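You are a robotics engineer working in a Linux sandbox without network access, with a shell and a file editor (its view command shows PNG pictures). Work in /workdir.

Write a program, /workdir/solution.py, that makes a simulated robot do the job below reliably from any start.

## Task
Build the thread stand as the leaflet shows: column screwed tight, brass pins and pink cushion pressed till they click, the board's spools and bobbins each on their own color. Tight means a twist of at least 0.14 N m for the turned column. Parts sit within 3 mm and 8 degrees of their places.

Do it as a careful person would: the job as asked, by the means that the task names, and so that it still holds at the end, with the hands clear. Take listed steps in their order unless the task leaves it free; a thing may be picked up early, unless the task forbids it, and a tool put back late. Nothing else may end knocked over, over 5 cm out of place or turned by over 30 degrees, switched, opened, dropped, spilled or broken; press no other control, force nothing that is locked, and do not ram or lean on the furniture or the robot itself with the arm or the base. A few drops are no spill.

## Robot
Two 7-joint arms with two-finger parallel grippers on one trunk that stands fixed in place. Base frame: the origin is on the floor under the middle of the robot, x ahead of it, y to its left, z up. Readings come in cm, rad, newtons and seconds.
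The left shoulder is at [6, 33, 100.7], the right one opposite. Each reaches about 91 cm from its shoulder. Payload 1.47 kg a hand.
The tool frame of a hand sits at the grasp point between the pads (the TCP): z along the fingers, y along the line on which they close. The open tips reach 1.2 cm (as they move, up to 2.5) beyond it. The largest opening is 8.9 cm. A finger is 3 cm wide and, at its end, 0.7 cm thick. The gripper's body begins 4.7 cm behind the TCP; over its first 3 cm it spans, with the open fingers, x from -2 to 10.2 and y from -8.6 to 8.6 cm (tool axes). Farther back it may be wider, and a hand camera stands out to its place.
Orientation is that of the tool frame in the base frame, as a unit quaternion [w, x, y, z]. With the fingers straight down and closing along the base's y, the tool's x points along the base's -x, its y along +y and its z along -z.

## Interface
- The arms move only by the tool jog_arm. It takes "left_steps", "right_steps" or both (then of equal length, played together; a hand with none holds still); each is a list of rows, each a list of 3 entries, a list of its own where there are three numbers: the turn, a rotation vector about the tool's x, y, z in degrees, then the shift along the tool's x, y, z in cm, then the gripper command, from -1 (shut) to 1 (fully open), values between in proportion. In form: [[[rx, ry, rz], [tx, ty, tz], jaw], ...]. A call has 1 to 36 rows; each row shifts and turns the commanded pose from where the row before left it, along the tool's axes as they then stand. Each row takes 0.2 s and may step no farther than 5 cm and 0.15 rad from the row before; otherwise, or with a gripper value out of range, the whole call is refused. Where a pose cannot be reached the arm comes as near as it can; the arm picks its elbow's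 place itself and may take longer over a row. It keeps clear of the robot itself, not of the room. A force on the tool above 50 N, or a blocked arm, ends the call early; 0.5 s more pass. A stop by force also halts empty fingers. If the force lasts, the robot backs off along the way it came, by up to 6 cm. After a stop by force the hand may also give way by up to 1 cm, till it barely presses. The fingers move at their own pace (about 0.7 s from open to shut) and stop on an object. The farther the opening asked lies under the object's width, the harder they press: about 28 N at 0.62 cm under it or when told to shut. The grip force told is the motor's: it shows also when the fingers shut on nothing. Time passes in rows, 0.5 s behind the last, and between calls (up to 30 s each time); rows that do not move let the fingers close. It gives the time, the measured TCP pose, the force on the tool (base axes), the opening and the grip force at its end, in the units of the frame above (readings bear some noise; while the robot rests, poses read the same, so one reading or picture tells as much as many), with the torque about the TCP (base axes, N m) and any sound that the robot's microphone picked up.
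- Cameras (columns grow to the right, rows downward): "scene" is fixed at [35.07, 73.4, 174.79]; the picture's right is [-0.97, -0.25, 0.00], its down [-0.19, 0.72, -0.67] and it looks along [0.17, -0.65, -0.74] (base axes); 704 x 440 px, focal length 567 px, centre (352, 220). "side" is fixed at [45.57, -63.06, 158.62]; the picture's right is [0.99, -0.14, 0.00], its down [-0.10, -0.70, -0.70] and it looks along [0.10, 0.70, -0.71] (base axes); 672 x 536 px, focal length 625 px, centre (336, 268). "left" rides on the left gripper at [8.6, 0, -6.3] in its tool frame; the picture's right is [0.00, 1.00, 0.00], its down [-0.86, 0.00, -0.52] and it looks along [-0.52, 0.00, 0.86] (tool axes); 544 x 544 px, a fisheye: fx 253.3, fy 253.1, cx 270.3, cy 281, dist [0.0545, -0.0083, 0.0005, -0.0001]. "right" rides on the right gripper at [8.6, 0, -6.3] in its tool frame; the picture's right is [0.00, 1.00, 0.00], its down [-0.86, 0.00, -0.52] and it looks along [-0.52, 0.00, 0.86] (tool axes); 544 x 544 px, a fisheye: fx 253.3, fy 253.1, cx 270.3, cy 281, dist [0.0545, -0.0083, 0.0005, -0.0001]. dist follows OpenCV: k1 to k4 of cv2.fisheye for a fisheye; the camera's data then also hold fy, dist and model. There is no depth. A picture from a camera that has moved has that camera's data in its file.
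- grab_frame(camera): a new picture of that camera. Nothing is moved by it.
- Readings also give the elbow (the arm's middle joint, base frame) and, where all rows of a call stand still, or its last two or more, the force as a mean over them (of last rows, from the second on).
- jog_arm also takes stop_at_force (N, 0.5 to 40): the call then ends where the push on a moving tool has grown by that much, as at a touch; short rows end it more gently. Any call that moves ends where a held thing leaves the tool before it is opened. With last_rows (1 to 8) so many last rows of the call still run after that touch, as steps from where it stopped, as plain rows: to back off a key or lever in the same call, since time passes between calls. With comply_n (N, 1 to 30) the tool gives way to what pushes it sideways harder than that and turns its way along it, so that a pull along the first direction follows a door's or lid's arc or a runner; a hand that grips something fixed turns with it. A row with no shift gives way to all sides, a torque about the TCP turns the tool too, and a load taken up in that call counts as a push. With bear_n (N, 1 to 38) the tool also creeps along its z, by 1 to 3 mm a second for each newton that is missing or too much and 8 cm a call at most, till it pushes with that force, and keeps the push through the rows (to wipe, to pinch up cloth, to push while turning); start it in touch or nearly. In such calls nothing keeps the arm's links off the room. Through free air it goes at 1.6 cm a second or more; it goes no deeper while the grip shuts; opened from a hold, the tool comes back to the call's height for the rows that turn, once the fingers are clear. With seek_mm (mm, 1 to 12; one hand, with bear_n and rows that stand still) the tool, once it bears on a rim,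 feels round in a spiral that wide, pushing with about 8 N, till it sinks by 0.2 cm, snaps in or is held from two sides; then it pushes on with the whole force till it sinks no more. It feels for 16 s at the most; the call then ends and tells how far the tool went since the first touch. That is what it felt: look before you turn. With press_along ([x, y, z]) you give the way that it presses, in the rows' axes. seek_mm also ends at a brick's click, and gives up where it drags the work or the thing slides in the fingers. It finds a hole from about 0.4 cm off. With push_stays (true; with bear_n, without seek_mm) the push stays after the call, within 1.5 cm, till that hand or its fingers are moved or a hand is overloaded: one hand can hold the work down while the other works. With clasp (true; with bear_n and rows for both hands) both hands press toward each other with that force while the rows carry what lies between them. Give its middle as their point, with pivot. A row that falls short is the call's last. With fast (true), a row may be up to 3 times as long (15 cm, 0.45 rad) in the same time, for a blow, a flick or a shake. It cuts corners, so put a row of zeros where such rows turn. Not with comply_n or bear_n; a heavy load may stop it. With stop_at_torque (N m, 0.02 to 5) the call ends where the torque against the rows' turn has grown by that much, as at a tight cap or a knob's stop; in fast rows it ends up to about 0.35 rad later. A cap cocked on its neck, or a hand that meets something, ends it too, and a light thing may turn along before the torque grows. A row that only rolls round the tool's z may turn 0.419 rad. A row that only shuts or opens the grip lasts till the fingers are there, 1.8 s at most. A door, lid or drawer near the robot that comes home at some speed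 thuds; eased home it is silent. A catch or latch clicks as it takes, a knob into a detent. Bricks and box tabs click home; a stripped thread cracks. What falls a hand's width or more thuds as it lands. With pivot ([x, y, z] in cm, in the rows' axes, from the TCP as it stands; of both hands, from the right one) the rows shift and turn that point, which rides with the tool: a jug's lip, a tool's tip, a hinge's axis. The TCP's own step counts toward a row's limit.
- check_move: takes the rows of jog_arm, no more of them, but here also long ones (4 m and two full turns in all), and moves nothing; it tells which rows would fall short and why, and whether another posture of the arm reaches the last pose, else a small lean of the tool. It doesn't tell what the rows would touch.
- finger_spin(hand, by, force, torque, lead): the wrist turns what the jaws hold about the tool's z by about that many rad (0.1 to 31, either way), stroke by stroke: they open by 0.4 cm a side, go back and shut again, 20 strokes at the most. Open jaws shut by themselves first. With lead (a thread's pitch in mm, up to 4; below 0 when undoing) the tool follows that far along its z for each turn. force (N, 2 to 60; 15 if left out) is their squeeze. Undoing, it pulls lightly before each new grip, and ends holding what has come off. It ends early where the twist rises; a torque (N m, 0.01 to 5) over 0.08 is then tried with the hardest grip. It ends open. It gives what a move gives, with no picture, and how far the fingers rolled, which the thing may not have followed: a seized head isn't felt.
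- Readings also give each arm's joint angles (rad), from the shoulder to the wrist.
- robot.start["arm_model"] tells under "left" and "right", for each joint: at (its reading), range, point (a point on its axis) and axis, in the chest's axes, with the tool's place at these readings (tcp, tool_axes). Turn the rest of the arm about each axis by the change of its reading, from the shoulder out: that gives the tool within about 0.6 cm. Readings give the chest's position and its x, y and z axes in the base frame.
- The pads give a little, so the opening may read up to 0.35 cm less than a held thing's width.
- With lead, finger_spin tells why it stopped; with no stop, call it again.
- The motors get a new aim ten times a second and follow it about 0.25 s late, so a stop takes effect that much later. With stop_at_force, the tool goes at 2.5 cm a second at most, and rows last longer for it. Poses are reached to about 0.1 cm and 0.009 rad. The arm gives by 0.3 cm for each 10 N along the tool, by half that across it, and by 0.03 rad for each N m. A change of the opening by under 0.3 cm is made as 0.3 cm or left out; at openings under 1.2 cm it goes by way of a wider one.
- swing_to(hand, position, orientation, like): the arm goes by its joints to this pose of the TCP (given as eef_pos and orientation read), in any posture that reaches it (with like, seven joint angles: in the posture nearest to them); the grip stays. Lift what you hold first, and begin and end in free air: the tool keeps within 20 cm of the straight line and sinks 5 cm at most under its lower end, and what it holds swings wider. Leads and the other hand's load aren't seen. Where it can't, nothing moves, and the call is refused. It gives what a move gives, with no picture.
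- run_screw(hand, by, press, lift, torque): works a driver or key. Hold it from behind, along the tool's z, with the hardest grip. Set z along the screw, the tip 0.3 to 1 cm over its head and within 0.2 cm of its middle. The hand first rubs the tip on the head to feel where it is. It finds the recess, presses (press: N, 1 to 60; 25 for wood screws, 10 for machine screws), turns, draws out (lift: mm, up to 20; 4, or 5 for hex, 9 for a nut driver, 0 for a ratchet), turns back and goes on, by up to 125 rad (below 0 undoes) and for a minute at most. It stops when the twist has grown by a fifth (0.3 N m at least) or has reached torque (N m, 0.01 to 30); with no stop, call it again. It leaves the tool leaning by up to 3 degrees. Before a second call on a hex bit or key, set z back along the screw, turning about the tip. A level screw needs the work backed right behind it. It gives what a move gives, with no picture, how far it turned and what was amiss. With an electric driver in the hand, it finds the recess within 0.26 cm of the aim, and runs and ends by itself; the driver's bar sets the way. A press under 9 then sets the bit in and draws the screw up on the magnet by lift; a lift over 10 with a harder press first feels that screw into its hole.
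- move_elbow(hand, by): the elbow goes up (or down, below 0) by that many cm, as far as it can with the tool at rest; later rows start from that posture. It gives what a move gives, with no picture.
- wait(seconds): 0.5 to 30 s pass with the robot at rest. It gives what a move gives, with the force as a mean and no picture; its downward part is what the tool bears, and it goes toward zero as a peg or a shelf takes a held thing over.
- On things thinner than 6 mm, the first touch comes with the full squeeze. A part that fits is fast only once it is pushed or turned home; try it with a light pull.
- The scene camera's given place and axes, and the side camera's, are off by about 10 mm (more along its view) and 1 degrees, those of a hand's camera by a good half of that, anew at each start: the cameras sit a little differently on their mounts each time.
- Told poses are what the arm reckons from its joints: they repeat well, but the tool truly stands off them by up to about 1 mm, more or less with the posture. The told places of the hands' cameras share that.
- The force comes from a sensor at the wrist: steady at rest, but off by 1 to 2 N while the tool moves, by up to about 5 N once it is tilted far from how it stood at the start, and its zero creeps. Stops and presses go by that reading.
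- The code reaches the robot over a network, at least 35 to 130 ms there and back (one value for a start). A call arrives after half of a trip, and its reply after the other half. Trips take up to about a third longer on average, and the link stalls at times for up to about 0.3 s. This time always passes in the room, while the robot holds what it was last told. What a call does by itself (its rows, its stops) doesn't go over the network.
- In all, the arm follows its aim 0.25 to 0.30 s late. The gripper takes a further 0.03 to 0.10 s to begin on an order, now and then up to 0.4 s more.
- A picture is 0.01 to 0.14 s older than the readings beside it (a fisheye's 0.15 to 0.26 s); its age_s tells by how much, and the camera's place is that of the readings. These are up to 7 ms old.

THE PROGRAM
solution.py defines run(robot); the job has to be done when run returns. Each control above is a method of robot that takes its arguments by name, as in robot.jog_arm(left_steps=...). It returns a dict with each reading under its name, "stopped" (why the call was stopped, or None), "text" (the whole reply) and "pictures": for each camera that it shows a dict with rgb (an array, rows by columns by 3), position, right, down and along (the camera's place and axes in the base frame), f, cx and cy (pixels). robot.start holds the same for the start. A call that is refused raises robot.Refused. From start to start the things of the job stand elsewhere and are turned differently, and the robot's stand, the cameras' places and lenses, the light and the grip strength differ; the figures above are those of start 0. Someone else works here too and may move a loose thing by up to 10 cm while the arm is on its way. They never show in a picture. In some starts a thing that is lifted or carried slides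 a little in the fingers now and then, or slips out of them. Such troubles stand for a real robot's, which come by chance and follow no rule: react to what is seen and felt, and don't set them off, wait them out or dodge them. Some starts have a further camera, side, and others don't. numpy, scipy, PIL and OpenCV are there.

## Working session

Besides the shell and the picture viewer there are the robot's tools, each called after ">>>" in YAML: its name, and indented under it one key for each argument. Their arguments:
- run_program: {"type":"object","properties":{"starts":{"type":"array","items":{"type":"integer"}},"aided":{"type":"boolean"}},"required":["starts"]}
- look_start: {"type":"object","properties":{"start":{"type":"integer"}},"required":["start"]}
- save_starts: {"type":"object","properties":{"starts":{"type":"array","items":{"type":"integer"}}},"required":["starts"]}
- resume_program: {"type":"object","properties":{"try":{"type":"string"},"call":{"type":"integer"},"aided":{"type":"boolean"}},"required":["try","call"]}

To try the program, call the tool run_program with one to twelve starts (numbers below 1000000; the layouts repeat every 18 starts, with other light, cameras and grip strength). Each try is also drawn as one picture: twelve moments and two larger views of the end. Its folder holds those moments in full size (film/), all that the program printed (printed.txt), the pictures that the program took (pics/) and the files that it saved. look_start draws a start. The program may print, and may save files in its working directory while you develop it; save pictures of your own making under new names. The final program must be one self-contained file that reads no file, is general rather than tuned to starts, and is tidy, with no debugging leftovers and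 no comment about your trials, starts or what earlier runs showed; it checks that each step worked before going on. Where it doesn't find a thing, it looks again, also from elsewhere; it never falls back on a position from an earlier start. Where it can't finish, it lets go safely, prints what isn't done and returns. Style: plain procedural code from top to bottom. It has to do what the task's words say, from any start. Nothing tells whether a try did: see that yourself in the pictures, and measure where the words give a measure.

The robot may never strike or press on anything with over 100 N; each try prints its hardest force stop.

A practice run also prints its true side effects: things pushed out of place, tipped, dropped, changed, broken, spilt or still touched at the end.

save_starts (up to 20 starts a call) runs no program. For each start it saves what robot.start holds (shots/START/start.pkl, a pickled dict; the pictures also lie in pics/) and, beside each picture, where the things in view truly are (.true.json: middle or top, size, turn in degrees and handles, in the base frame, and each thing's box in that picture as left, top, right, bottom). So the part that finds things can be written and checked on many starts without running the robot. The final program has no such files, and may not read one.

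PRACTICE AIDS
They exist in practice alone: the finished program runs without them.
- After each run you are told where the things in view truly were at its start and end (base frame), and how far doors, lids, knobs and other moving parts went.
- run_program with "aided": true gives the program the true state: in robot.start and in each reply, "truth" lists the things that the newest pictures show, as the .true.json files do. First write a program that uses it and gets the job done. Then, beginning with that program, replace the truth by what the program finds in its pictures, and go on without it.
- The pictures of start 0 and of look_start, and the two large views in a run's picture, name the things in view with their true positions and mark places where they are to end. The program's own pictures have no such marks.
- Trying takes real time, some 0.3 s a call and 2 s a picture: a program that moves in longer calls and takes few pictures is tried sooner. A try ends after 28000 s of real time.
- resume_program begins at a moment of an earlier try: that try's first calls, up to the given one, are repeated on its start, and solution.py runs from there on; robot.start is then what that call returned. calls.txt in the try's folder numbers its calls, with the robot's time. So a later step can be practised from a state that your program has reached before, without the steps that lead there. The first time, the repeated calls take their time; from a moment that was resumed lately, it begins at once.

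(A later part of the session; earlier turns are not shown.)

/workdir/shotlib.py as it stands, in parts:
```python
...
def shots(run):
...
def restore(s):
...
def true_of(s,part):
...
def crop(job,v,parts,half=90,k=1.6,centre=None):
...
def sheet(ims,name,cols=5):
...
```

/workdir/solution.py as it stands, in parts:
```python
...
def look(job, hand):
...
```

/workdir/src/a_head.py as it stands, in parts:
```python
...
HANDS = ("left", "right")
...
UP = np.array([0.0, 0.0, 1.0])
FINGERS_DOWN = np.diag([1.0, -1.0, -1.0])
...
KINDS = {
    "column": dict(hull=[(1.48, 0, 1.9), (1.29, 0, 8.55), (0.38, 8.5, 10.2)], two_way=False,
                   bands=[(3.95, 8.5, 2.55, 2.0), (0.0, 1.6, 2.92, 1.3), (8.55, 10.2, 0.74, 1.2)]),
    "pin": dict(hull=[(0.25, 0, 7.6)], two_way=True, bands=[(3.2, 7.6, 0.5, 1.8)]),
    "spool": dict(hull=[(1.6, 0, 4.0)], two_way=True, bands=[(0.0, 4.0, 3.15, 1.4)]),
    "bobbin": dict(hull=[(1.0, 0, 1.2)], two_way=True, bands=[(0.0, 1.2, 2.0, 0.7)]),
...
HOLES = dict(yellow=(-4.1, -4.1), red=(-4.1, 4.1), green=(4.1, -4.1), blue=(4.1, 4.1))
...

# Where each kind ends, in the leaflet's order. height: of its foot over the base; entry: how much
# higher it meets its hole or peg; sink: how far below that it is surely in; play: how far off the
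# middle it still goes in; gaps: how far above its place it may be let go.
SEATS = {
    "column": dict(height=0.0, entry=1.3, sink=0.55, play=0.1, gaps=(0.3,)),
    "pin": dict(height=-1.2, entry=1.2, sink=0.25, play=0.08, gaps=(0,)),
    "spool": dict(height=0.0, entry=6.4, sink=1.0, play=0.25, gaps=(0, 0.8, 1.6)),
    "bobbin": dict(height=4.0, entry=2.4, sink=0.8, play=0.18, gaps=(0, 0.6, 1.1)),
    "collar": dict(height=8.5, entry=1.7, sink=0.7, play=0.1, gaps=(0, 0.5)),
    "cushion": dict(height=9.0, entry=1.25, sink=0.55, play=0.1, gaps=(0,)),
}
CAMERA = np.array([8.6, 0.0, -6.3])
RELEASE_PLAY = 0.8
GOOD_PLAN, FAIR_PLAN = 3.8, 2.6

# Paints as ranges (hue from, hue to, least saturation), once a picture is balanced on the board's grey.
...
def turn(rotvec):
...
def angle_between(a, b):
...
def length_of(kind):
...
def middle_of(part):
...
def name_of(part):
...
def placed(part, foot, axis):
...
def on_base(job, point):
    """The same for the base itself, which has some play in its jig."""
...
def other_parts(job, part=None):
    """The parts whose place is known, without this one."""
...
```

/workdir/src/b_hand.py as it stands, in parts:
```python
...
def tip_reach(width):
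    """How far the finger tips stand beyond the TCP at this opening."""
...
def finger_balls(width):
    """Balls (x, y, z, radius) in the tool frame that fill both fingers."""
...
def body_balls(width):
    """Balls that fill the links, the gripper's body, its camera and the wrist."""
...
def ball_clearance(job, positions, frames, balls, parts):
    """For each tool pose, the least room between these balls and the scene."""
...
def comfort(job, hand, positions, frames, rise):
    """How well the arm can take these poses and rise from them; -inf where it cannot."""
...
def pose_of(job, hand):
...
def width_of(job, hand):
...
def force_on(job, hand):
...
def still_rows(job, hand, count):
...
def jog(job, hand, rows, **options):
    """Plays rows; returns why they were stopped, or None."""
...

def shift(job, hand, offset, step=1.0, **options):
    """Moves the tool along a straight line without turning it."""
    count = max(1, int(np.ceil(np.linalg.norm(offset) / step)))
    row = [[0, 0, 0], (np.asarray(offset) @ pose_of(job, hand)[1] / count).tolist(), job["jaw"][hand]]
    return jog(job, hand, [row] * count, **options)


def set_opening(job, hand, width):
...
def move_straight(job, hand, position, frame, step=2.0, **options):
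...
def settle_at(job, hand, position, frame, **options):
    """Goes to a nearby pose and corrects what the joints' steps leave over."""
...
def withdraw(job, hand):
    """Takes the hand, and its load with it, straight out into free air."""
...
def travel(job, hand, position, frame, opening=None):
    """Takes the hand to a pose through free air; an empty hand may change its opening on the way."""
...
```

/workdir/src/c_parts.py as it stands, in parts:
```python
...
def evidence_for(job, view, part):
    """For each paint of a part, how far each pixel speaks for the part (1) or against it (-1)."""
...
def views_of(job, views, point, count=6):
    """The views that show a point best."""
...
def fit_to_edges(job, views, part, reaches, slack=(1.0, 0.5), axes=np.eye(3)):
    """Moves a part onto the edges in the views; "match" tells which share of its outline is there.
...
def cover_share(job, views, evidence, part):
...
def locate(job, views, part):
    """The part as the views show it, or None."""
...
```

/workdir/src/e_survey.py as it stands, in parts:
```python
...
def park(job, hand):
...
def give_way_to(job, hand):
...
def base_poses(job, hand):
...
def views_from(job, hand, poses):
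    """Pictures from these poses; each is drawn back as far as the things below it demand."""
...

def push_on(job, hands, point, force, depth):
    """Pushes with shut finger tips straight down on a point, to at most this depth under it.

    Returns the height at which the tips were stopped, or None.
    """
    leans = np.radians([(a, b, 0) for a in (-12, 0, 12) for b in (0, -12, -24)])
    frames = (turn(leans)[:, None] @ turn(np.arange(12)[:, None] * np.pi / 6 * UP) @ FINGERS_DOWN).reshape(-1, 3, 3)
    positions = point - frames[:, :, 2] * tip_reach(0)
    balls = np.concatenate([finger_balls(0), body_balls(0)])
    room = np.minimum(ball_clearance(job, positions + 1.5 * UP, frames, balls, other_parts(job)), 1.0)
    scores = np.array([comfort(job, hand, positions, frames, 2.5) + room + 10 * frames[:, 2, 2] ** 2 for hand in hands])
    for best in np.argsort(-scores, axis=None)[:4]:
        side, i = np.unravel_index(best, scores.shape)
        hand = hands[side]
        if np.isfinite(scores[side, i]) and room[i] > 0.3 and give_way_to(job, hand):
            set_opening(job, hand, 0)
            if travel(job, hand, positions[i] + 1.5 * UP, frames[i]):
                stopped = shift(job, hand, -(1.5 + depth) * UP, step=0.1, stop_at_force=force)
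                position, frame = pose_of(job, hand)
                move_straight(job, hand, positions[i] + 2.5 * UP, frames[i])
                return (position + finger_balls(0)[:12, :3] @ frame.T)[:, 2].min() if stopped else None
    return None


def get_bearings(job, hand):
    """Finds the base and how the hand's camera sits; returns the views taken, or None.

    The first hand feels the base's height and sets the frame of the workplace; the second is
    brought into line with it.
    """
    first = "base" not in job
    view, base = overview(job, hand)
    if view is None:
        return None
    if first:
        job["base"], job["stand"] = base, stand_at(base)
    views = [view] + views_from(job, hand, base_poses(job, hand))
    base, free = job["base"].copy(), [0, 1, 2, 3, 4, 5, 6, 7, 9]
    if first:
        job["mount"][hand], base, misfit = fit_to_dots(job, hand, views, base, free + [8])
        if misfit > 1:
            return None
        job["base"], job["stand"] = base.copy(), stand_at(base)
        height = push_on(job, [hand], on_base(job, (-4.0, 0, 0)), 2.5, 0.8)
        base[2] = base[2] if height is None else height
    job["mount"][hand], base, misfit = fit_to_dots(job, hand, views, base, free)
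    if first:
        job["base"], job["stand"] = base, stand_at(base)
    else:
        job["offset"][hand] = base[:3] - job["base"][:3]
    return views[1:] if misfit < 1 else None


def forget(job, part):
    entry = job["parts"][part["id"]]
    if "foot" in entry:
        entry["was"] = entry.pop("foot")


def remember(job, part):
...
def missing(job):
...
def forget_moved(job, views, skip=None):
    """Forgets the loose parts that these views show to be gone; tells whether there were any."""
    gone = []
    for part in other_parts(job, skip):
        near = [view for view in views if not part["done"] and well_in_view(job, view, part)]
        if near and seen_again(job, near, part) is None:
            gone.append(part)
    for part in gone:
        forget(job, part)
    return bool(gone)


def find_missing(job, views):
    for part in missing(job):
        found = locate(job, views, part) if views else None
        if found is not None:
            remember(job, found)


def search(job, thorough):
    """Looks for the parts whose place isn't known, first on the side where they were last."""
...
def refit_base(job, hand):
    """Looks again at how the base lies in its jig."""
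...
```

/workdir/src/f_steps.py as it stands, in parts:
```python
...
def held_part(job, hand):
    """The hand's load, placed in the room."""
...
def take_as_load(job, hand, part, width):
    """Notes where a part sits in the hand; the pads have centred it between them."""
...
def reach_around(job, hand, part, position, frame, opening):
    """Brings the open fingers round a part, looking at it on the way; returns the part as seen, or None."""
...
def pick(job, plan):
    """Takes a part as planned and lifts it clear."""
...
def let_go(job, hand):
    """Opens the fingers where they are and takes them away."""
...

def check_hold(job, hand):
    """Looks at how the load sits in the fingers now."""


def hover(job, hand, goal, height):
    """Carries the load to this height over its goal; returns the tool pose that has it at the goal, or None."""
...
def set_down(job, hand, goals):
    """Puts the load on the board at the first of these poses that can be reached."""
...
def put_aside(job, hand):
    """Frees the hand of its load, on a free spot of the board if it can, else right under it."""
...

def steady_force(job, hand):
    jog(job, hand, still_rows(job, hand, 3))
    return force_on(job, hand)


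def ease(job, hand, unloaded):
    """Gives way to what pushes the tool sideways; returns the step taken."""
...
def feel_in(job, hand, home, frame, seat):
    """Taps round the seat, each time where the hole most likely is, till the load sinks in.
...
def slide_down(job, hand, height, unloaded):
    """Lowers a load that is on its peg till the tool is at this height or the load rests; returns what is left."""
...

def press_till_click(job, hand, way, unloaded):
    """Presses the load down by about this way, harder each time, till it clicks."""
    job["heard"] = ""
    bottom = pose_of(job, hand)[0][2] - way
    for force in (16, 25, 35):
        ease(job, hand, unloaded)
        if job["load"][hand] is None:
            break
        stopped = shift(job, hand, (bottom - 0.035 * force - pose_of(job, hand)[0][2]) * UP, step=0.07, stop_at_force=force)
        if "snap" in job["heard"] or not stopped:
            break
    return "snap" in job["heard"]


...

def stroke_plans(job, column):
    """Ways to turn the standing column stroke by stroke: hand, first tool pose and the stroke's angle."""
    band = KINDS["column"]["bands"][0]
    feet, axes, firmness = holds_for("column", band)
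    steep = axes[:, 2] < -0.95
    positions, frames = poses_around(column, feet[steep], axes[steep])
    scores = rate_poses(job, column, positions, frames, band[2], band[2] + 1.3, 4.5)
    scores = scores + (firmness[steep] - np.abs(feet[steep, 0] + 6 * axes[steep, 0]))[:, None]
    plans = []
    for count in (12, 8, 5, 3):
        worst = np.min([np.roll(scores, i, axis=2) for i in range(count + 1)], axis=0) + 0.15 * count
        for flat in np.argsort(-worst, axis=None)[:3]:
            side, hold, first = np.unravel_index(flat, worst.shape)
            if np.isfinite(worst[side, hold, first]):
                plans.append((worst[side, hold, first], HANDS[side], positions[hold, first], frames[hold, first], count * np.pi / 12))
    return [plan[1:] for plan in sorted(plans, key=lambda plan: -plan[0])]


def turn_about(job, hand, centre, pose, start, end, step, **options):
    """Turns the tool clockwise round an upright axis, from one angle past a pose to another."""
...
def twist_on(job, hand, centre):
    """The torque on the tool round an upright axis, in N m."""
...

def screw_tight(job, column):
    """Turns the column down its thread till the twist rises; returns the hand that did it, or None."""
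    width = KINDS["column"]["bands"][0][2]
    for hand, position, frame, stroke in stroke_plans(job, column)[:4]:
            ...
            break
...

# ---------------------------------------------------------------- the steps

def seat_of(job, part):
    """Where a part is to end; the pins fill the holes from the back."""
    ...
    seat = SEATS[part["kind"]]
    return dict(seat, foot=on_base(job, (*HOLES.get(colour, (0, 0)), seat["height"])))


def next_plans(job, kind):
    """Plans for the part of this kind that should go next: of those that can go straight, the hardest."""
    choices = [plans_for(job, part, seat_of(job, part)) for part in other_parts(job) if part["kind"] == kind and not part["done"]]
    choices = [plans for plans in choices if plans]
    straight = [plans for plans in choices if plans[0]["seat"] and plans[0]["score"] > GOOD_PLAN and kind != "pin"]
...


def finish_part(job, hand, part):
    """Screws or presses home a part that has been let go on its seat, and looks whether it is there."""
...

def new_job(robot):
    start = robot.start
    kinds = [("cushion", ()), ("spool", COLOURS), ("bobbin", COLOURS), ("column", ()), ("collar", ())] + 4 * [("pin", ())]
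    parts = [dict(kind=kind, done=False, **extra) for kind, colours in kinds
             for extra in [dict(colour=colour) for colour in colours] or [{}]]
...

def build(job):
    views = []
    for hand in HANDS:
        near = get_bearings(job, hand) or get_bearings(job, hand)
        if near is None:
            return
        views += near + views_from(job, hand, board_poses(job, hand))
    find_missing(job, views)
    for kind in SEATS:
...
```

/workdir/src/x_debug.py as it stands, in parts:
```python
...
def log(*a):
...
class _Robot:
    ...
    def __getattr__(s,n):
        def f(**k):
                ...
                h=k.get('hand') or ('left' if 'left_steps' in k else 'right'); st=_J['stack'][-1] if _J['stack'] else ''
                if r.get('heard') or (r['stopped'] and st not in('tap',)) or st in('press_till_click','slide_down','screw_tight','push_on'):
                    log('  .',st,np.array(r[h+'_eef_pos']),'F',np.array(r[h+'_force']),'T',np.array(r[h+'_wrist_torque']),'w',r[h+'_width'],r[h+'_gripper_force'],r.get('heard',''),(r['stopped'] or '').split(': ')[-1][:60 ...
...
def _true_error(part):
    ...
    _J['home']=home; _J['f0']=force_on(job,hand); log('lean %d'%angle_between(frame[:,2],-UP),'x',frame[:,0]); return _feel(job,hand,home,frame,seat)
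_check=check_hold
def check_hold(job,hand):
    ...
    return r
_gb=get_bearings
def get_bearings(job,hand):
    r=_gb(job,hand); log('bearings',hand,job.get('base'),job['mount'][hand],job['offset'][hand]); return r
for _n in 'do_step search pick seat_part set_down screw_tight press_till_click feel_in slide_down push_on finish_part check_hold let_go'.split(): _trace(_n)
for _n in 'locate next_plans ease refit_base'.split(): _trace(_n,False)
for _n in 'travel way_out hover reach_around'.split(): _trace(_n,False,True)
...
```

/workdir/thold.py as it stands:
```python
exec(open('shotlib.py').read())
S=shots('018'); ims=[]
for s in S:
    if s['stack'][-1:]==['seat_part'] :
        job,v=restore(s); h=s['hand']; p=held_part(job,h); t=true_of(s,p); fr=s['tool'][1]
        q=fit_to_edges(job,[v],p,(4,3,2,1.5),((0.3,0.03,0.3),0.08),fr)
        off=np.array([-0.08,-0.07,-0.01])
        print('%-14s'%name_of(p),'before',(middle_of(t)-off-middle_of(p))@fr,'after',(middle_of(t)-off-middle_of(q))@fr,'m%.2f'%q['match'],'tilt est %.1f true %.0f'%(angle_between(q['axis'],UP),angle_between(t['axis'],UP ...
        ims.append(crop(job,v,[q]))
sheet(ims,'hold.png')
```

```bash
cd /workdir; sed -i "s/\['seat_part'\] :/['check_hold'] :/" thold.py; OMP_NUM_THREADS=1 python thold.py
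```

```text
column         before [ 0.08 -0.07 -0.11] after [ 0.02 -0.06 -0.09] m0.41 tilt est 0.7 true 0
pin            before [0.07 0.03 0.08] after [0.1  0.02 0.14] m0.38 tilt est 1.6 true 0
pin            before [ 0.07 -0.01  0.05] after [ 0.08 -0.01  0.02] m0.68 tilt est 0.7 true 0
pin            before [0.1  0.03 0.02] after [0.17 0.03 0.08] m0.58 tilt est 0.1 true 1
pin            before [-0.06  0.03 -0.  ] after [-0.05  0.03 -0.  ] m0.64 tilt est 1.0 true 0
yellow spool   before [-0.08 -0.02  0.04] after [-0.07 -0.01  0.01] m0.71 tilt est 2.1 true 0
red spool      before [-0.01 -0.02  0.  ] after [-0.03 -0.02  0.06] m0.68 tilt est 2.2 true 1
green spool    before [ 0.05  0.02 -0.06] after [ 0.06  0.02 -0.16] m0.73 tilt est 0.5 true 1
blue spool     before [ 0.11 -0.04 -0.02] after [ 0.03 -0.03  0.04] m0.78 tilt est 1.1 true 1
green bobbin   before [-0.01 -0.02  0.  ] after [ 0.   -0.02  0.01] m0.49 tilt est 0.5 true 0
blue bobbin    before [ 0.02 -0.    0.03] after [ 0.02 -0.    0.02] m0.64 tilt est 0.4 true 0
yellow bobbin  before [-0.03 -0.02  0.01] after [-0.05 -0.01 -0.01] m0.73 tilt est 0.9 true 1
red bobbin     before [ 0.02 -0.01 -0.04] after [ 0.02 -0.01 -0.05] m0.72 tilt est 0.4 true 1
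collar         before [-0.07 -0.11 -0.14] after [-0.11 -0.11 -0.12] m0.55 tilt est 0.5 true 2
cushion        before [-0.19 -0.03 -0.05] after [-0.1  -0.03 -0.17] m0.70 tilt est 0.9 true 1
```

View /workdir/v/hold.png

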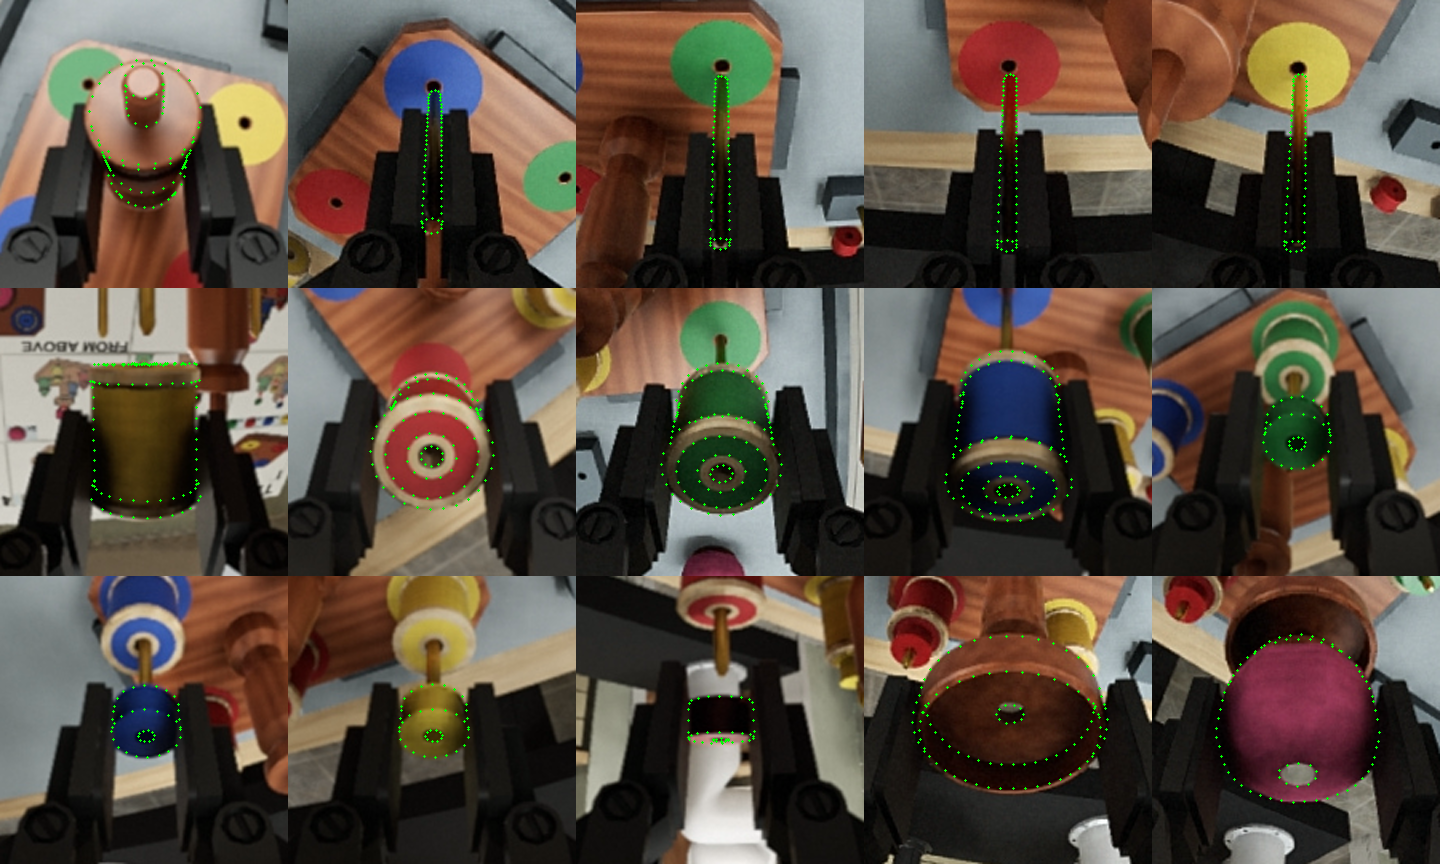

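```bash
cd /workdir; cat > tseat.py <<'EOF'
exec(open('shotlib.py').read())
S=shots(sys.argv[1]); ims=[]
for s in S:
    if s['stack'][-2:]==['seat_part','let_go'] or s['stack'][-1:]==['seat_part']:
        job,v=restore(s); h=s['hand']
        p=min([p for p in other_parts(job) if not p['done']],key=lambda p:np.linalg.norm(middle_of(p)-s['tool'][0]))
        seat=seat_of(job,p); p=placed(p,seat['foot'],UP); t=true_of(s,p)
        out=[]
        for dz in (0,0.8):
            q=fit_to_edges(job,[v],placed(p,p['foot']+dz*UP,UP),(4,3,2,1.5),((0.1,0.1,0.4),0.03))
            out.append('%s m%.2f c%.2f'%(middle_of(q)-middle_of(p),q['match'],cover_share(job,[v],[evidence_for(job,v,q)],q)))
            if dz==0: ims.append(crop(job,v,[q]))
        print('%-14s'%name_of(p),'true',middle_of(t)-middle_of(p),*out)
sheet(ims,'hold.png')
EOF
OMP_NUM_THREADS=1 python tseat.py 018
```

```text
column         true [-0.08 -0.07  0.29] [0.07 0.01 0.15] m0.53 c-0.02 [0.05 0.06 0.39] m0.50 c-0.04
pin            true [-0.01 -0.06  0.39] [ 0.01 -0.02 -0.04] m0.55 c-0.17 [ 0.01 -0.04  0.87] m0.44 c-0.20
pin            true [ 0.04 -0.06 -0.01] [-0.    0.03 -0.02] m0.55 c-0.13 [-0.01  0.03  0.87] m0.51 c-0.12
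pin            true [ 0.08 -0.01 -0.01] [ 0.    0.03 -0.09] m0.64 c-0.10 [-0.    0.03  0.76] m0.60 c-0.10
pin            true [ 0.04 -0.01 -0.01] [-0.01  0.01  0.02] m0.49 c0.06 [-0.01  0.02  0.73] m0.45 c0.08
yellow spool   true [-0.06 -0.11 -0.01] [ 0.   -0.01  0.06] m0.57 c0.34 [-0.   -0.01  0.54] m0.37 c0.05
red spool      true [ 0.08 -0.11 -0.01] [ 0.06 -0.05  0.08] m0.74 c-0.09 [ 0.07 -0.06  0.34] m0.72 c-0.08
green spool    true [-0.06 -0.06 -0.01] [ 0.   -0.04 -0.11] m0.71 c0.03 [0.01 0.05 0.31] m0.54 c0.05
blue spool     true [ 0.09  0.04 -0.01] [ 0.04  0.07 -0.13] m0.60 c0.34 [0.01 0.01 0.78] m0.24 c-0.48
green bobbin   true [-0.06  0.04 -0.01] [0.03 0.03 0.  ] m0.33 c-0.03 [0.01 0.02 0.79] m0.21 c-0.30
blue bobbin    true [-0.01 -0.06 -0.01] [ 0.01  0.01 -0.08] m0.49 c0.05 [-0.01  0.01  0.87] m0.30 c-0.33
yellow bobbin  true [-0.06 -0.11 -0.01] [ 0.01 -0.   -0.09] m0.43 c-0.03 [-0.    0.01  0.88] m0.30 c-0.37
red bobbin     true [-0.02 -0.11 -0.01] [-0.    0.02 -0.06] m0.57 c0.29 [-0.01 -0.    1.01] m0.30 c-0.29
collar         true [-0.09 -0.08 -0.01] [-0.   -0.03 -0.15] m0.48 c0.33 [-0.   -0.01  0.82] m0.32 c0.18
cushion        true [-0.09  0.02  0.14] [ 0.07 -0.01 -0.2 ] m0.70 c0.17 [ 0.02 -0.    0.74] m0.10 c-0.08
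```

View /workdir/v/hold.png

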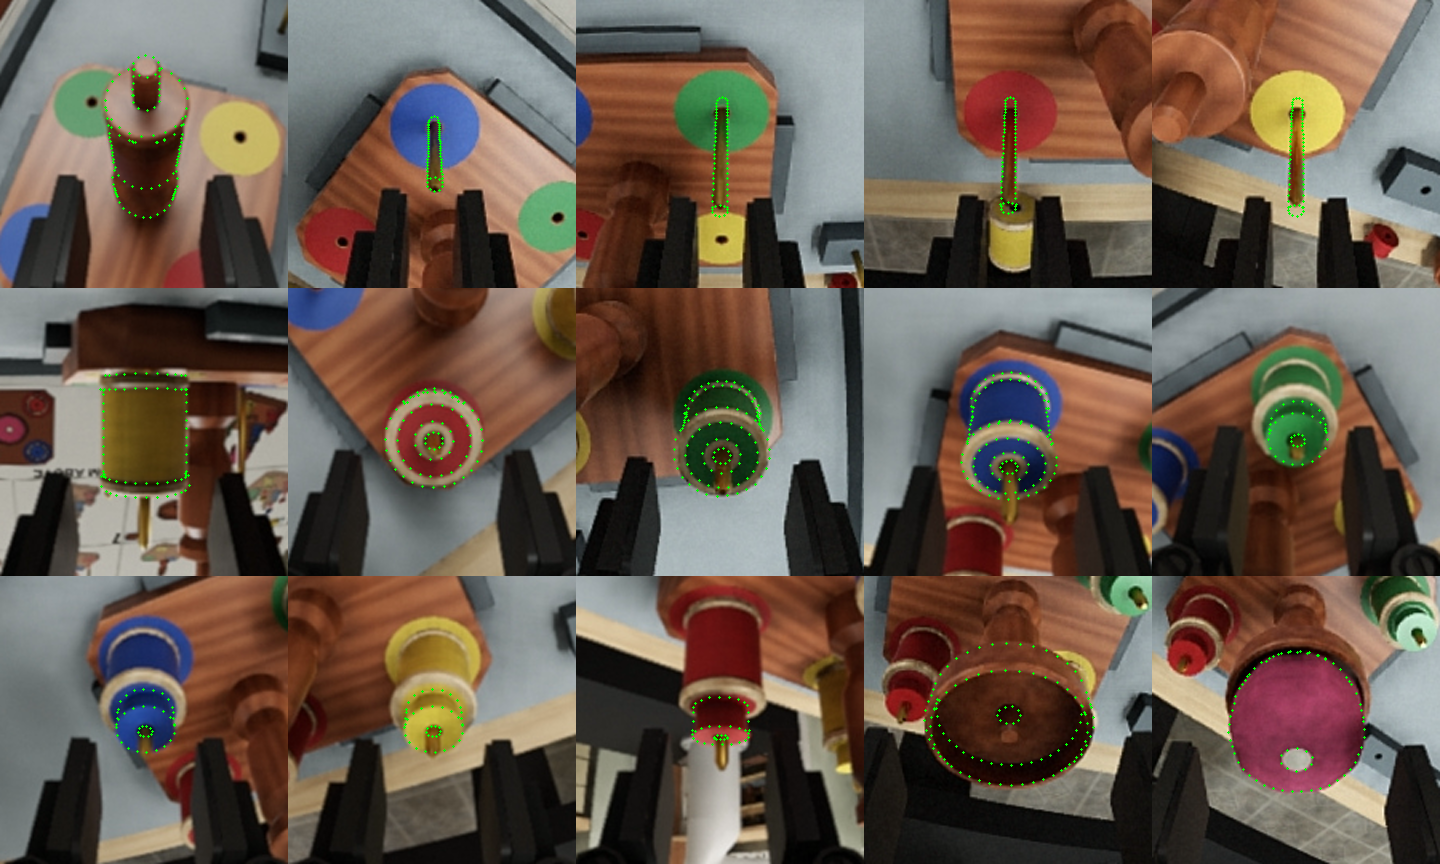

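```bash
cd /workdir; python - <<'EOF'
import re
p='src/e_survey.py'; s=open(p).read()
a=s.index('def push_on('); b=s.index('def get_bearings(')
s=s[:a]+'''def tip_height(job, hand):
    position, frame = pose_of(job, hand)
    return (position + finger_balls(0)[:12, :3] @ frame.T)[:, 2].min()


def touch(job, hands, point, depth):
    """Lowers shut finger tips onto a point, to at most this depth under it.

    Returns the hand that now touches there and its force reading before the touch, or None.
    """
    leans = np.radians([(a, b, 0) for a in (-12, 0, 12) for b in (0, -12, -24)])
    frames = (turn(leans)[:, None] @ turn(np.arange(12)[:, None] * np.pi / 6 * UP) @ FINGERS_DOWN).reshape(-1, 3, 3)
    positions = point - frames[:, :, 2] * tip_reach(0)
    balls = np.concatenate([finger_balls(0), body_balls(0)])
    room = np.minimum(ball_clearance(job, positions + 1.5 * UP, frames, balls, other_parts(job)), 1.0)
    scores = np.array([comfort(job, hand, positions, frames, 2.5) + room + 10 * frames[:, 2, 2] ** 2 for hand in hands])
    scores[0] += 0.5
    for best in np.argsort(-scores, axis=None)[:4]:
        side, i = np.unravel_index(best, scores.shape)
        hand = hands[side]
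        if np.isfinite(scores[side, i]) and room[i] > 0.3 and give_way_to(job, hand):
            set_opening(job, hand, 0)
            if travel(job, hand, positions[i] + 1.5 * UP, frames[i]):
                settle_at(job, hand, positions[i] + 1.5 * UP, frames[i])
                unloaded = steady_force(job, hand)
                if shift(job, hand, -(1.5 + depth) * UP, step=0.1, stop_at_force=2.5):
                    return hand, unloaded
                shift(job, hand, (2.5 + depth) * UP)
                return None
    return None


'''+s[b:]
s=s.replace('''        height = push_on(job, [hand], on_base(job, (-4.0, 0, 0)), 2.5, 0.8)
        base[2] = base[2] if height is None else height
''','''        if touch(job, [hand], on_base(job, (-4.0, 0, 0)), 0.8):
            base[2] = tip_height(job, hand)
            shift(job, hand, 2.5 * UP)
''')
s=s.replace('''        entry["was"] = entry.pop("foot")
''','''        entry.update(was=entry.pop("foot"), seated=False)
''')
s=s.replace('''def find_missing(job, views):
    for part in missing(job):
        found = locate(job, views, part) if views else None
        if found is not None:
            remember(job, found)
''','''def found_on_seat(job, views, part):
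    """Notes a part as seated if the views show it on the seat that it was taken to."""
    pose = placed(part, part["seat"]["foot"] + part["seat"]["proud"] * UP, UP)
    fitted = fit_to_edges(job, views, pose, (4, 3, 2, 1.5), ((0.1, 0.1, 0.4), 0.03))
    cover = cover_share(job, views, [evidence_for(job, view, part) for view in views], fitted)
    if min(fitted["match"], fitted["match"] + cover) < 0.25 or np.linalg.norm(fitted["foot"] - pose["foot"]) > 0.5:
        return False
    job["parts"][part["id"]].update(foot=pose["foot"], axis=UP, seated=True)
    return True


def find_missing(job, views):
    for part in missing(job) if views else ():
        near = [views[i] for i in views_of(job, views, part["seat"]["foot"], 4)] if "seat" in part else []
        if not (near and found_on_seat(job, near, part)):
            found = locate(job, views, part)
            if found is not None:
                remember(job, found)
''')
s=s.replace('if not part["done"] and well_in_view','if not part["seated"] and well_in_view')
open(p,'w').write(s)

p='src/b_hand.py'; s=open(p).read()
s=s.replace('''def shift(job''','''def steady_force(job, hand):
    jog(job, hand, still_rows(job, hand, 3))
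    return force_on(job, hand)


def shift(job''')
s=s.replace('''def shift(job, hand, offset, step=1.0, **options):
    """Moves the tool along a straight line without turning it."""''','''def shift(job, hand, offset, step=1.0, rest=0, **options):
    """Moves the tool along a straight line without turning it, then rests for so many rows."""''')
s=s.replace('''[row] * count, **options)''','''[row] * count + still_rows(job, hand, rest), **options)''')
open(p,'w').write(s)

p='src/a_head.py'; s=open(p).read()
a=s.index('# Where each kind ends'); b=s.index('CAMERA =')
s=s[:a]+'''# Where each kind ends, in the leaflet's order. height: of its foot over the base; entry: how much
# higher it meets its hole or peg; sink: how far below that it is surely in; play: how far off the
# middle it still goes in; proud: how much too high it stands till it is screwed or pressed home;
# gaps: how far above its place it may be let go.
SEATS = {
    "column": dict(height=0.0, entry=1.3, sink=0.55, play=0.1, proud=0.3, gaps=(0.3,)),
    "pin": dict(height=-1.2, entry=1.2, sink=0.25, play=0.08, proud=0.4, gaps=(0,)),
    "spool": dict(height=0.0, entry=6.4, sink=1.0, play=0.25, proud=0, gaps=(0, 0.8, 1.6)),
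    "bobbin": dict(height=4.0, entry=2.4, sink=0.8, play=0.18, proud=0, gaps=(0, 0.6, 1.1)),
    "collar": dict(height=8.5, entry=1.7, sink=0.7, play=0.1, proud=0, gaps=(0, 0.5)),
    "cushion": dict(height=9.0, entry=1.25, sink=0.55, play=0.1, proud=0.1, gaps=(0,)),
}
PUSH_FITS = ("pin", "cushion")
TIGHT = 0.2   # N m; a margin over the 0.14 asked for
'''+s[b:]
open(p,'w').write(s)

p='src/f_steps.py'; s=open(p).read()
s=s.replace('''def check_hold(job, hand):
    """Looks at how the load sits in the fingers now."""
''','''def has_slid(job, hand):
    """Looks at how the load sits in the fingers, and notes it if that has changed."""
    views, part, frame = [look(job, hand)], held_part(job, hand), pose_of(job, hand)[1]
    kept = fit_to_edges(job, views, part, (2, 1.5), ((0.05, 0.03, 0.05), 0.01), frame)
    fits = [fit_to_edges(job, views, placed(part, part["foot"] + frame @ offset, part["axis"]),
                         (5, 4, 3, 2, 1.5), ((0.4, 0.03, 0.4), (0.15, 0.01, 0.15)), frame)
            for offset in [(0, 0, 0), (0.6, 0, 0), (-0.6, 0, 0), (0, 0, 0.6), (0, 0, 1.2)]]
    best = max(fits, key=lambda fit: fit["match"])
    if best["match"] < kept["match"] + 0.08:
        return False
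    take_as_load(job, hand, best, job["load"][hand]["width"])
    return True
''')
s=s.replace('''def steady_force(job, hand):
    jog(job, hand, still_rows(job, hand, 3))
    return force_on(job, hand)


''','')
a=s.index('def press_till_click('); b=s.index('def stroke_plans(')
s=s[:a]+'''def press(job, hand, force, way, unloaded):
    """Presses straight down, harder step by step, till it clicks or this force or way is reached."""
    start = pose_of(job, hand)[0]
    for _ in range(16):
        push, gone = force_on(job, hand) - unloaded, start - pose_of(job, hand)[0]
        if "snap" in job["heard"] or push[2] > force or gone[2] > way:
            break
        aside = (0.02 * push + 0.5 * gone) * (1, 1, 0)
        if shift(job, hand, aside - np.clip(0.05 * (force - push[2]), 0.12, 0.35) * UP, step=0.15, rest=3):
            break
    for _ in range(8):
        push = force_on(job, hand) - unloaded
        if push[2] < 3:
            break
        shift(job, hand, push * (0.014, 0.014, 0.035), rest=3)


def line_up(job, hand, seat):
    """Carries the load over its seat; returns the tool pose that has it on the seat and the gap to leave, or None."""
    pose = None
    for _ in range(3):
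        for gap in seat["gaps"]:
            pose = hover(job, hand, placed(job["load"][hand], seat["foot"] + gap * UP, UP), seat["entry"] + 0.9 - gap)
            if pose is not None or job["load"][hand] is None:
                break
        if pose is None or not has_slid(job, hand):
            break
    return pose and (pose[0] - gap * UP, pose[1], gap)


def seat_part(job, hand, seat):
    """Brings the load onto its seat, lets it go there and looks whether it stays."""
    part = job["parts"][job["load"][hand]["id"]]
    part["seat"] = seat
    lined_up = line_up(job, hand, seat)
    if lined_up is None:
        return False
    home, frame, gap = lined_up
    unloaded, job["heard"] = force_on(job, hand), ""
    if not feel_in(job, hand, home, frame, seat):
        move_straight(job, hand, home + (seat["entry"] + 2) * UP, frame, step=0.8)
        return False
    if part["kind"] in PUSH_FITS:
        ease(job, hand, unloaded)
        press(job, hand, 15 if part["kind"] == "pin" else 22, pose_of(job, hand)[0][2] - home[2] + 0.6, unloaded)
    else:
        slide_down(job, hand, home[2] + (gap if gap > seat["proud"] else gap - 0.3), unloaded)
    if job["load"][hand] is None:
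        return False
    part["clicked"] = "snap" in job["heard"]
    ease(job, hand, unloaded)
    let_go(job, hand)
    if found_on_seat(job, [look(job, hand)], part):
        return True
    views = views_from(job, hand, base_poses(job, hand)[:3])
    if not (views and found_on_seat(job, views, part)):
        forget(job, part)
    return part["seated"]


'''+s[b:]
a=s.index('def screw_tight('); b=s.index('# ---------------------------------------------------------------- the steps')
s=s[:a]+'''def twist_home(job, hand, centre, idle):
    """Turns on by small steps till the twist, read at rest, is high enough; returns that twist."""
    for _ in range(10):
        turn_about(job, hand, centre, pose_of(job, hand), 0, 0.03, 0.015)
        jog(job, hand, still_rows(job, hand, 2))
        twist = twist_on(job, hand, centre) - idle
        if twist >= TIGHT:
            break
    return twist


def screw_tight(job, column):
    """Turns the column down its thread till it is tight."""
    width = KINDS["column"]["bands"][0][2]
    for hand, position, frame, stroke in stroke_plans(job, column)[:4]:
        seen = reach_around(job, hand, column, position, frame, width + 1.3)
        if seen is not None or missing(job):
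            break
    else:
        return False
    if seen is None:
        return False
    centre, pose = middle_of(seen), pose_of(job, hand)
    unloaded, idle = steady_force(job, hand), twist_on(job, hand, centre)
    turned, twist, stopped = 0, 0, None
    while turned < 10 * np.pi and twist < TIGHT:
        set_opening(job, hand, 0 if stopped else width - 0.3)
        if abs(width_of(job, hand) - width) > 0.33:
            break
        step = ease(job, hand, unloaded)
        centre, pose = centre + step, (pose[0] + step, pose[1])
        if stopped:
            twist, stopped = twist_home(job, hand, centre, idle), None
        else:
            stopped = turn_about(job, hand, centre, pose, 0, stroke, 0.12, stop_at_torque=0.15)
        angle = stroke / 2 - Rotation.from_matrix(pose_of(job, hand)[1] @ pose[1].T @ turn(stroke / 2 * UP)).as_rotvec()[2]
        turned += max(angle, 0.5)
        set_opening(job, hand, width + 1.3)
        turn_about(job, hand, centre, pose, angle, 0, 0.14)
    set_opening(job, hand, width + 1.3)
    withdraw(job, hand)
    refit_base(job, hand)
    print(f"The column is screwed in with {twist:.2f} N m.")
    return twist >= TIGHT


def click_home(job, part):
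    """Presses on a seated push fit with the finger tips till it clicks, or is felt to be all the way down."""
    top = part["seat"]["foot"] + length_of(part["kind"]) * UP
    hands = sorted(HANDS, key=lambda hand: np.linalg.norm(pose_of(job, hand)[0] - top))
    job["heard"] = ""
    touching = touch(job, hands, top + 2 * part["seat"]["proud"] * UP, 1.5)
    if touching is None:
        return False
    hand, unloaded = touching
    press(job, hand, 37, 2.5, unloaded)
    down = tip_height(job, hand) < top[2] + 0.25
    shift(job, hand, 2.5 * UP)
    return "snap" in job["heard"] or down


'''+s[b:]
a=s.index('def finish_part('); b=s.index('def new_job(')
s=s[:a]+'''def move_next(job, kind):
    """Takes a part of this kind to its seat, or to a place that allows a better grip."""
    plans = next_plans(job, kind)
    for plan in plans[:1] + plans[1::4][:5]:
        unknown = len(missing(job))
        if pick(job, plan):
            hand = plan["hand"]
            seat_part(job, hand, plan["seat"]) if plan["seat"] else set_down(job, hand, [plan["goal"]])
            put_aside(job, hand)
            return
        if len(missing(job)) > unknown:
            return
    for part in other_parts(job):
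        if part["kind"] == kind and not part["seated"]:
            forget(job, part)


def finish_part(job, part):
    """Screws or presses home a seated part, if it needs that."""
    if part["kind"] == "column":
        part["done"] = screw_tight(job, part)
    else:
        part["done"] = part["kind"] not in PUSH_FITS or part.get("clicked") or click_home(job, part)
    if part["done"]:
        part["foot"] = seat_foot(job, part["seat"])
    else:
        forget(job, part)


def do_step(job, kind):
    """Fits all parts of a kind; tells whether that worked."""
    parts = [part for part in job["parts"] if part["kind"] == kind]
    for count in range(1, len(parts) + 1):
        for attempt in range(8):
            if missing(job):
                search(job, thorough=attempt > 2)
            if sum(part["seated"] for part in parts) < count:
                move_next(job, kind)
            for part in parts:
                if part["seated"] and not part["done"]:
                    finish_part(job, part)
            if sum(part["done"] for part in parts) >= count:
                break
        else:
            return False
    return True


'''+s[b:]
s=s.replace('part["foot"] = seat_foot(job, part["seat"])','part["foot"] = on_base(job, part["seat"]["place"])')
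s=s.replace('''    return dict(seat, foot=on_base(job, (*HOLES.get(colour, (0, 0)), seat["height"])))''','''    place = (*HOLES.get(colour, (0, 0)), seat["height"])
    return dict(seat, place=place, foot=on_base(job, place))''')
s=s.replace('if part["kind"] == kind and not part["done"]]\n    choices','if part["kind"] == kind and not part["seated"]]\n    choices')
s=s.replace('dict(kind=kind, done=False, **extra)','dict(kind=kind, seated=False, done=False, **extra)')
s=s.replace('''    build(job)
    for hand in HANDS:
        put_aside(job, hand)
        park(job, hand)
''','''    try:
        build(job)
    except robot.Refused as refusal:
        print("The robot refused a move:", refusal)
    for hand in HANDS:
        put_aside(job, hand)
        park(job, hand)
''')
s=s.replace('''        if seen is not None or missing(job):
            break
    else:
        return False
    if seen is None:
        return False
''','''        if seen is not None or not column["seated"]:
            break
    else:
        return False
    if seen is None:
        return False
''')
open(p,'w').write(s)

p='src/x_debug.py'; s=open(p).read()
s=s.replace("st in('press_till_click','slide_down','screw_tight','push_on')","st in('press','slide_down','twist_home','touch')")
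a=s.index('_check=check_hold'); b=s.index('_gb=get_bearings')
s=s[:a]+'''_check=has_slid
def has_slid(job,hand):
    a=held_part(job,hand); r=_check(job,hand)
    b=held_part(job,hand); log('hold',job['load'][hand]['foot'],job['load'][hand]['axis'],'SLID %s %.1f'%(middle_of(b)-middle_of(a),angle_between(a['axis'],b['axis'])) if r else '',_true_error(b)); return r
_fos=found_on_seat
def found_on_seat(job,views,part):
    r=_fos(job,views,part); log('on seat',name_of(part),len(views),r,_true_error(placed(part,part['seat']['foot'],UP))); return r
'''+s[b:]
s=s.replace("'do_step search pick seat_part set_down screw_tight press_till_click feel_in slide_down push_on finish_part check_hold let_go'","'search pick seat_part set_down screw_tight press feel_in slide_down touch click_home twist_home has_slid let_go'")
s=s.replace("'locate next_plans ease refit_base'","'locate next_plans refit_base do_step'")
open(p,'w').write(s)
EOF
grep -n "def seen_again" -A8 src/c_parts.py; cat dev.sh build.py; bash dev.sh; python -c "import ast;ast.parse(open('solution.py').read())"; python -m pyflakes solution.py 2>&1 | head
```

```text
282:def seen_again(job, views, part, slack=(0.25, 0.25, 0.04)):
283-    """The part, corrected a little by these views, or None if it isn't where it should be."""
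284-    pose = fit_to_edges(job, views, part, (3, 2, 1.5), (slack, 0.03))
285-    pose["cover"] = cover_share(job, views, [evidence_for(job, view, part) for view in views], pose)
286-    return pose if pose["match"] > 0.2 and pose["cover"] + 4 * pose["match"] > 1.1 else None
287-
288-
289-def well_in_view(job, view, part):
290-    """Whether a view shows the place of a part from near and with nothing before it."""
python build.py a_head b_hand c_look c_parts d_plan e_survey f_steps x_truth x_debug "$@" && python -m pyflakes solution.py 2>/dev/null | head; python -c "import ast;ast.parse(open('solution.py').read())"
import sys
# usage: build.py file1 file2 ... (names in src/, concatenated into solution.py)
open('solution.py','w').write(''.join(open('src/'+f+'.py').read() for f in sys.argv[1:]).rstrip()+'\n')
python3.13: No module named pyflakes
```

```bash
cd /workdir; python - <<'EOF'
p='src/f_steps.py'; s=open(p).read()
s=s.replace('''    part = job["parts"][job["load"][hand]["id"]]
    part["seat"] = seat
''','''    for other in job["parts"]:
        if not other["seated"]:
            other.pop("seat", None)
    part = job["parts"][job["load"][hand]["id"]]
    part["seat"] = seat
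''')
open(p,'w').write(s)
EOF
cat > undefined.py <<'EOF'
import ast,builtins,sys,re
src=open('solution.py').read().split('def truth_parts')[0]
t=ast.parse(src)
defs={n.name for n in ast.walk(t) if isinstance(n,ast.FunctionDef)}
top={x.id for n in t.body if isinstance(n,ast.Assign) for tt in n.targets for x in ast.walk(tt) if isinstance(x,ast.Name)}|{n.name for n in t.body if isinstance(n,ast.FunctionDef)}
imp={a.asname or a.name for n in t.body if isinstance(n,(ast.Import,ast.ImportFrom)) for a in n.names}
for f in t.body:
    if isinstance(f,ast.FunctionDef):
        st={x.id for x in ast.walk(f) if isinstance(x,ast.Name) and isinstance(x.ctx,ast.Store)}|{a.arg for x in ast.walk(f) if isinstance(x,ast.arguments) for a in x.args+([x.kwarg] if x.kwarg else [])+([x.vararg] if x.vararg else [])}|{x.name for x in ast.walk(f) if isinstance(x,(ast.FunctionDef,ast.ExceptHandler))}
        ld={x.id for x in ast.walk(f) if isinstance(x,ast.Name) and isinstance(x.ctx,ast.Load)}
        u=ld-st-top-imp-set(dir(builtins))
        if u: print('undefined in',f.name,u)
        un=st-ld-{f.name,'_'}
        if un: print('unused in',f.name,un)
        sh=(st-{f.name})&top
        if sh: print('shadows in',f.name,sh)
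for n in top|imp:
    if len(re.findall(r'\b%s\b'%n,src))<2 and n!='run': print('unused',n)
EOF
cat > dev.sh <<'EOF'
python build.py a_head b_hand c_look c_parts d_plan e_survey f_steps x_truth x_debug "$@" && python undefined.py
EOF
bash dev.sh
```

```text
shadows in part_balls {'ring'}
```

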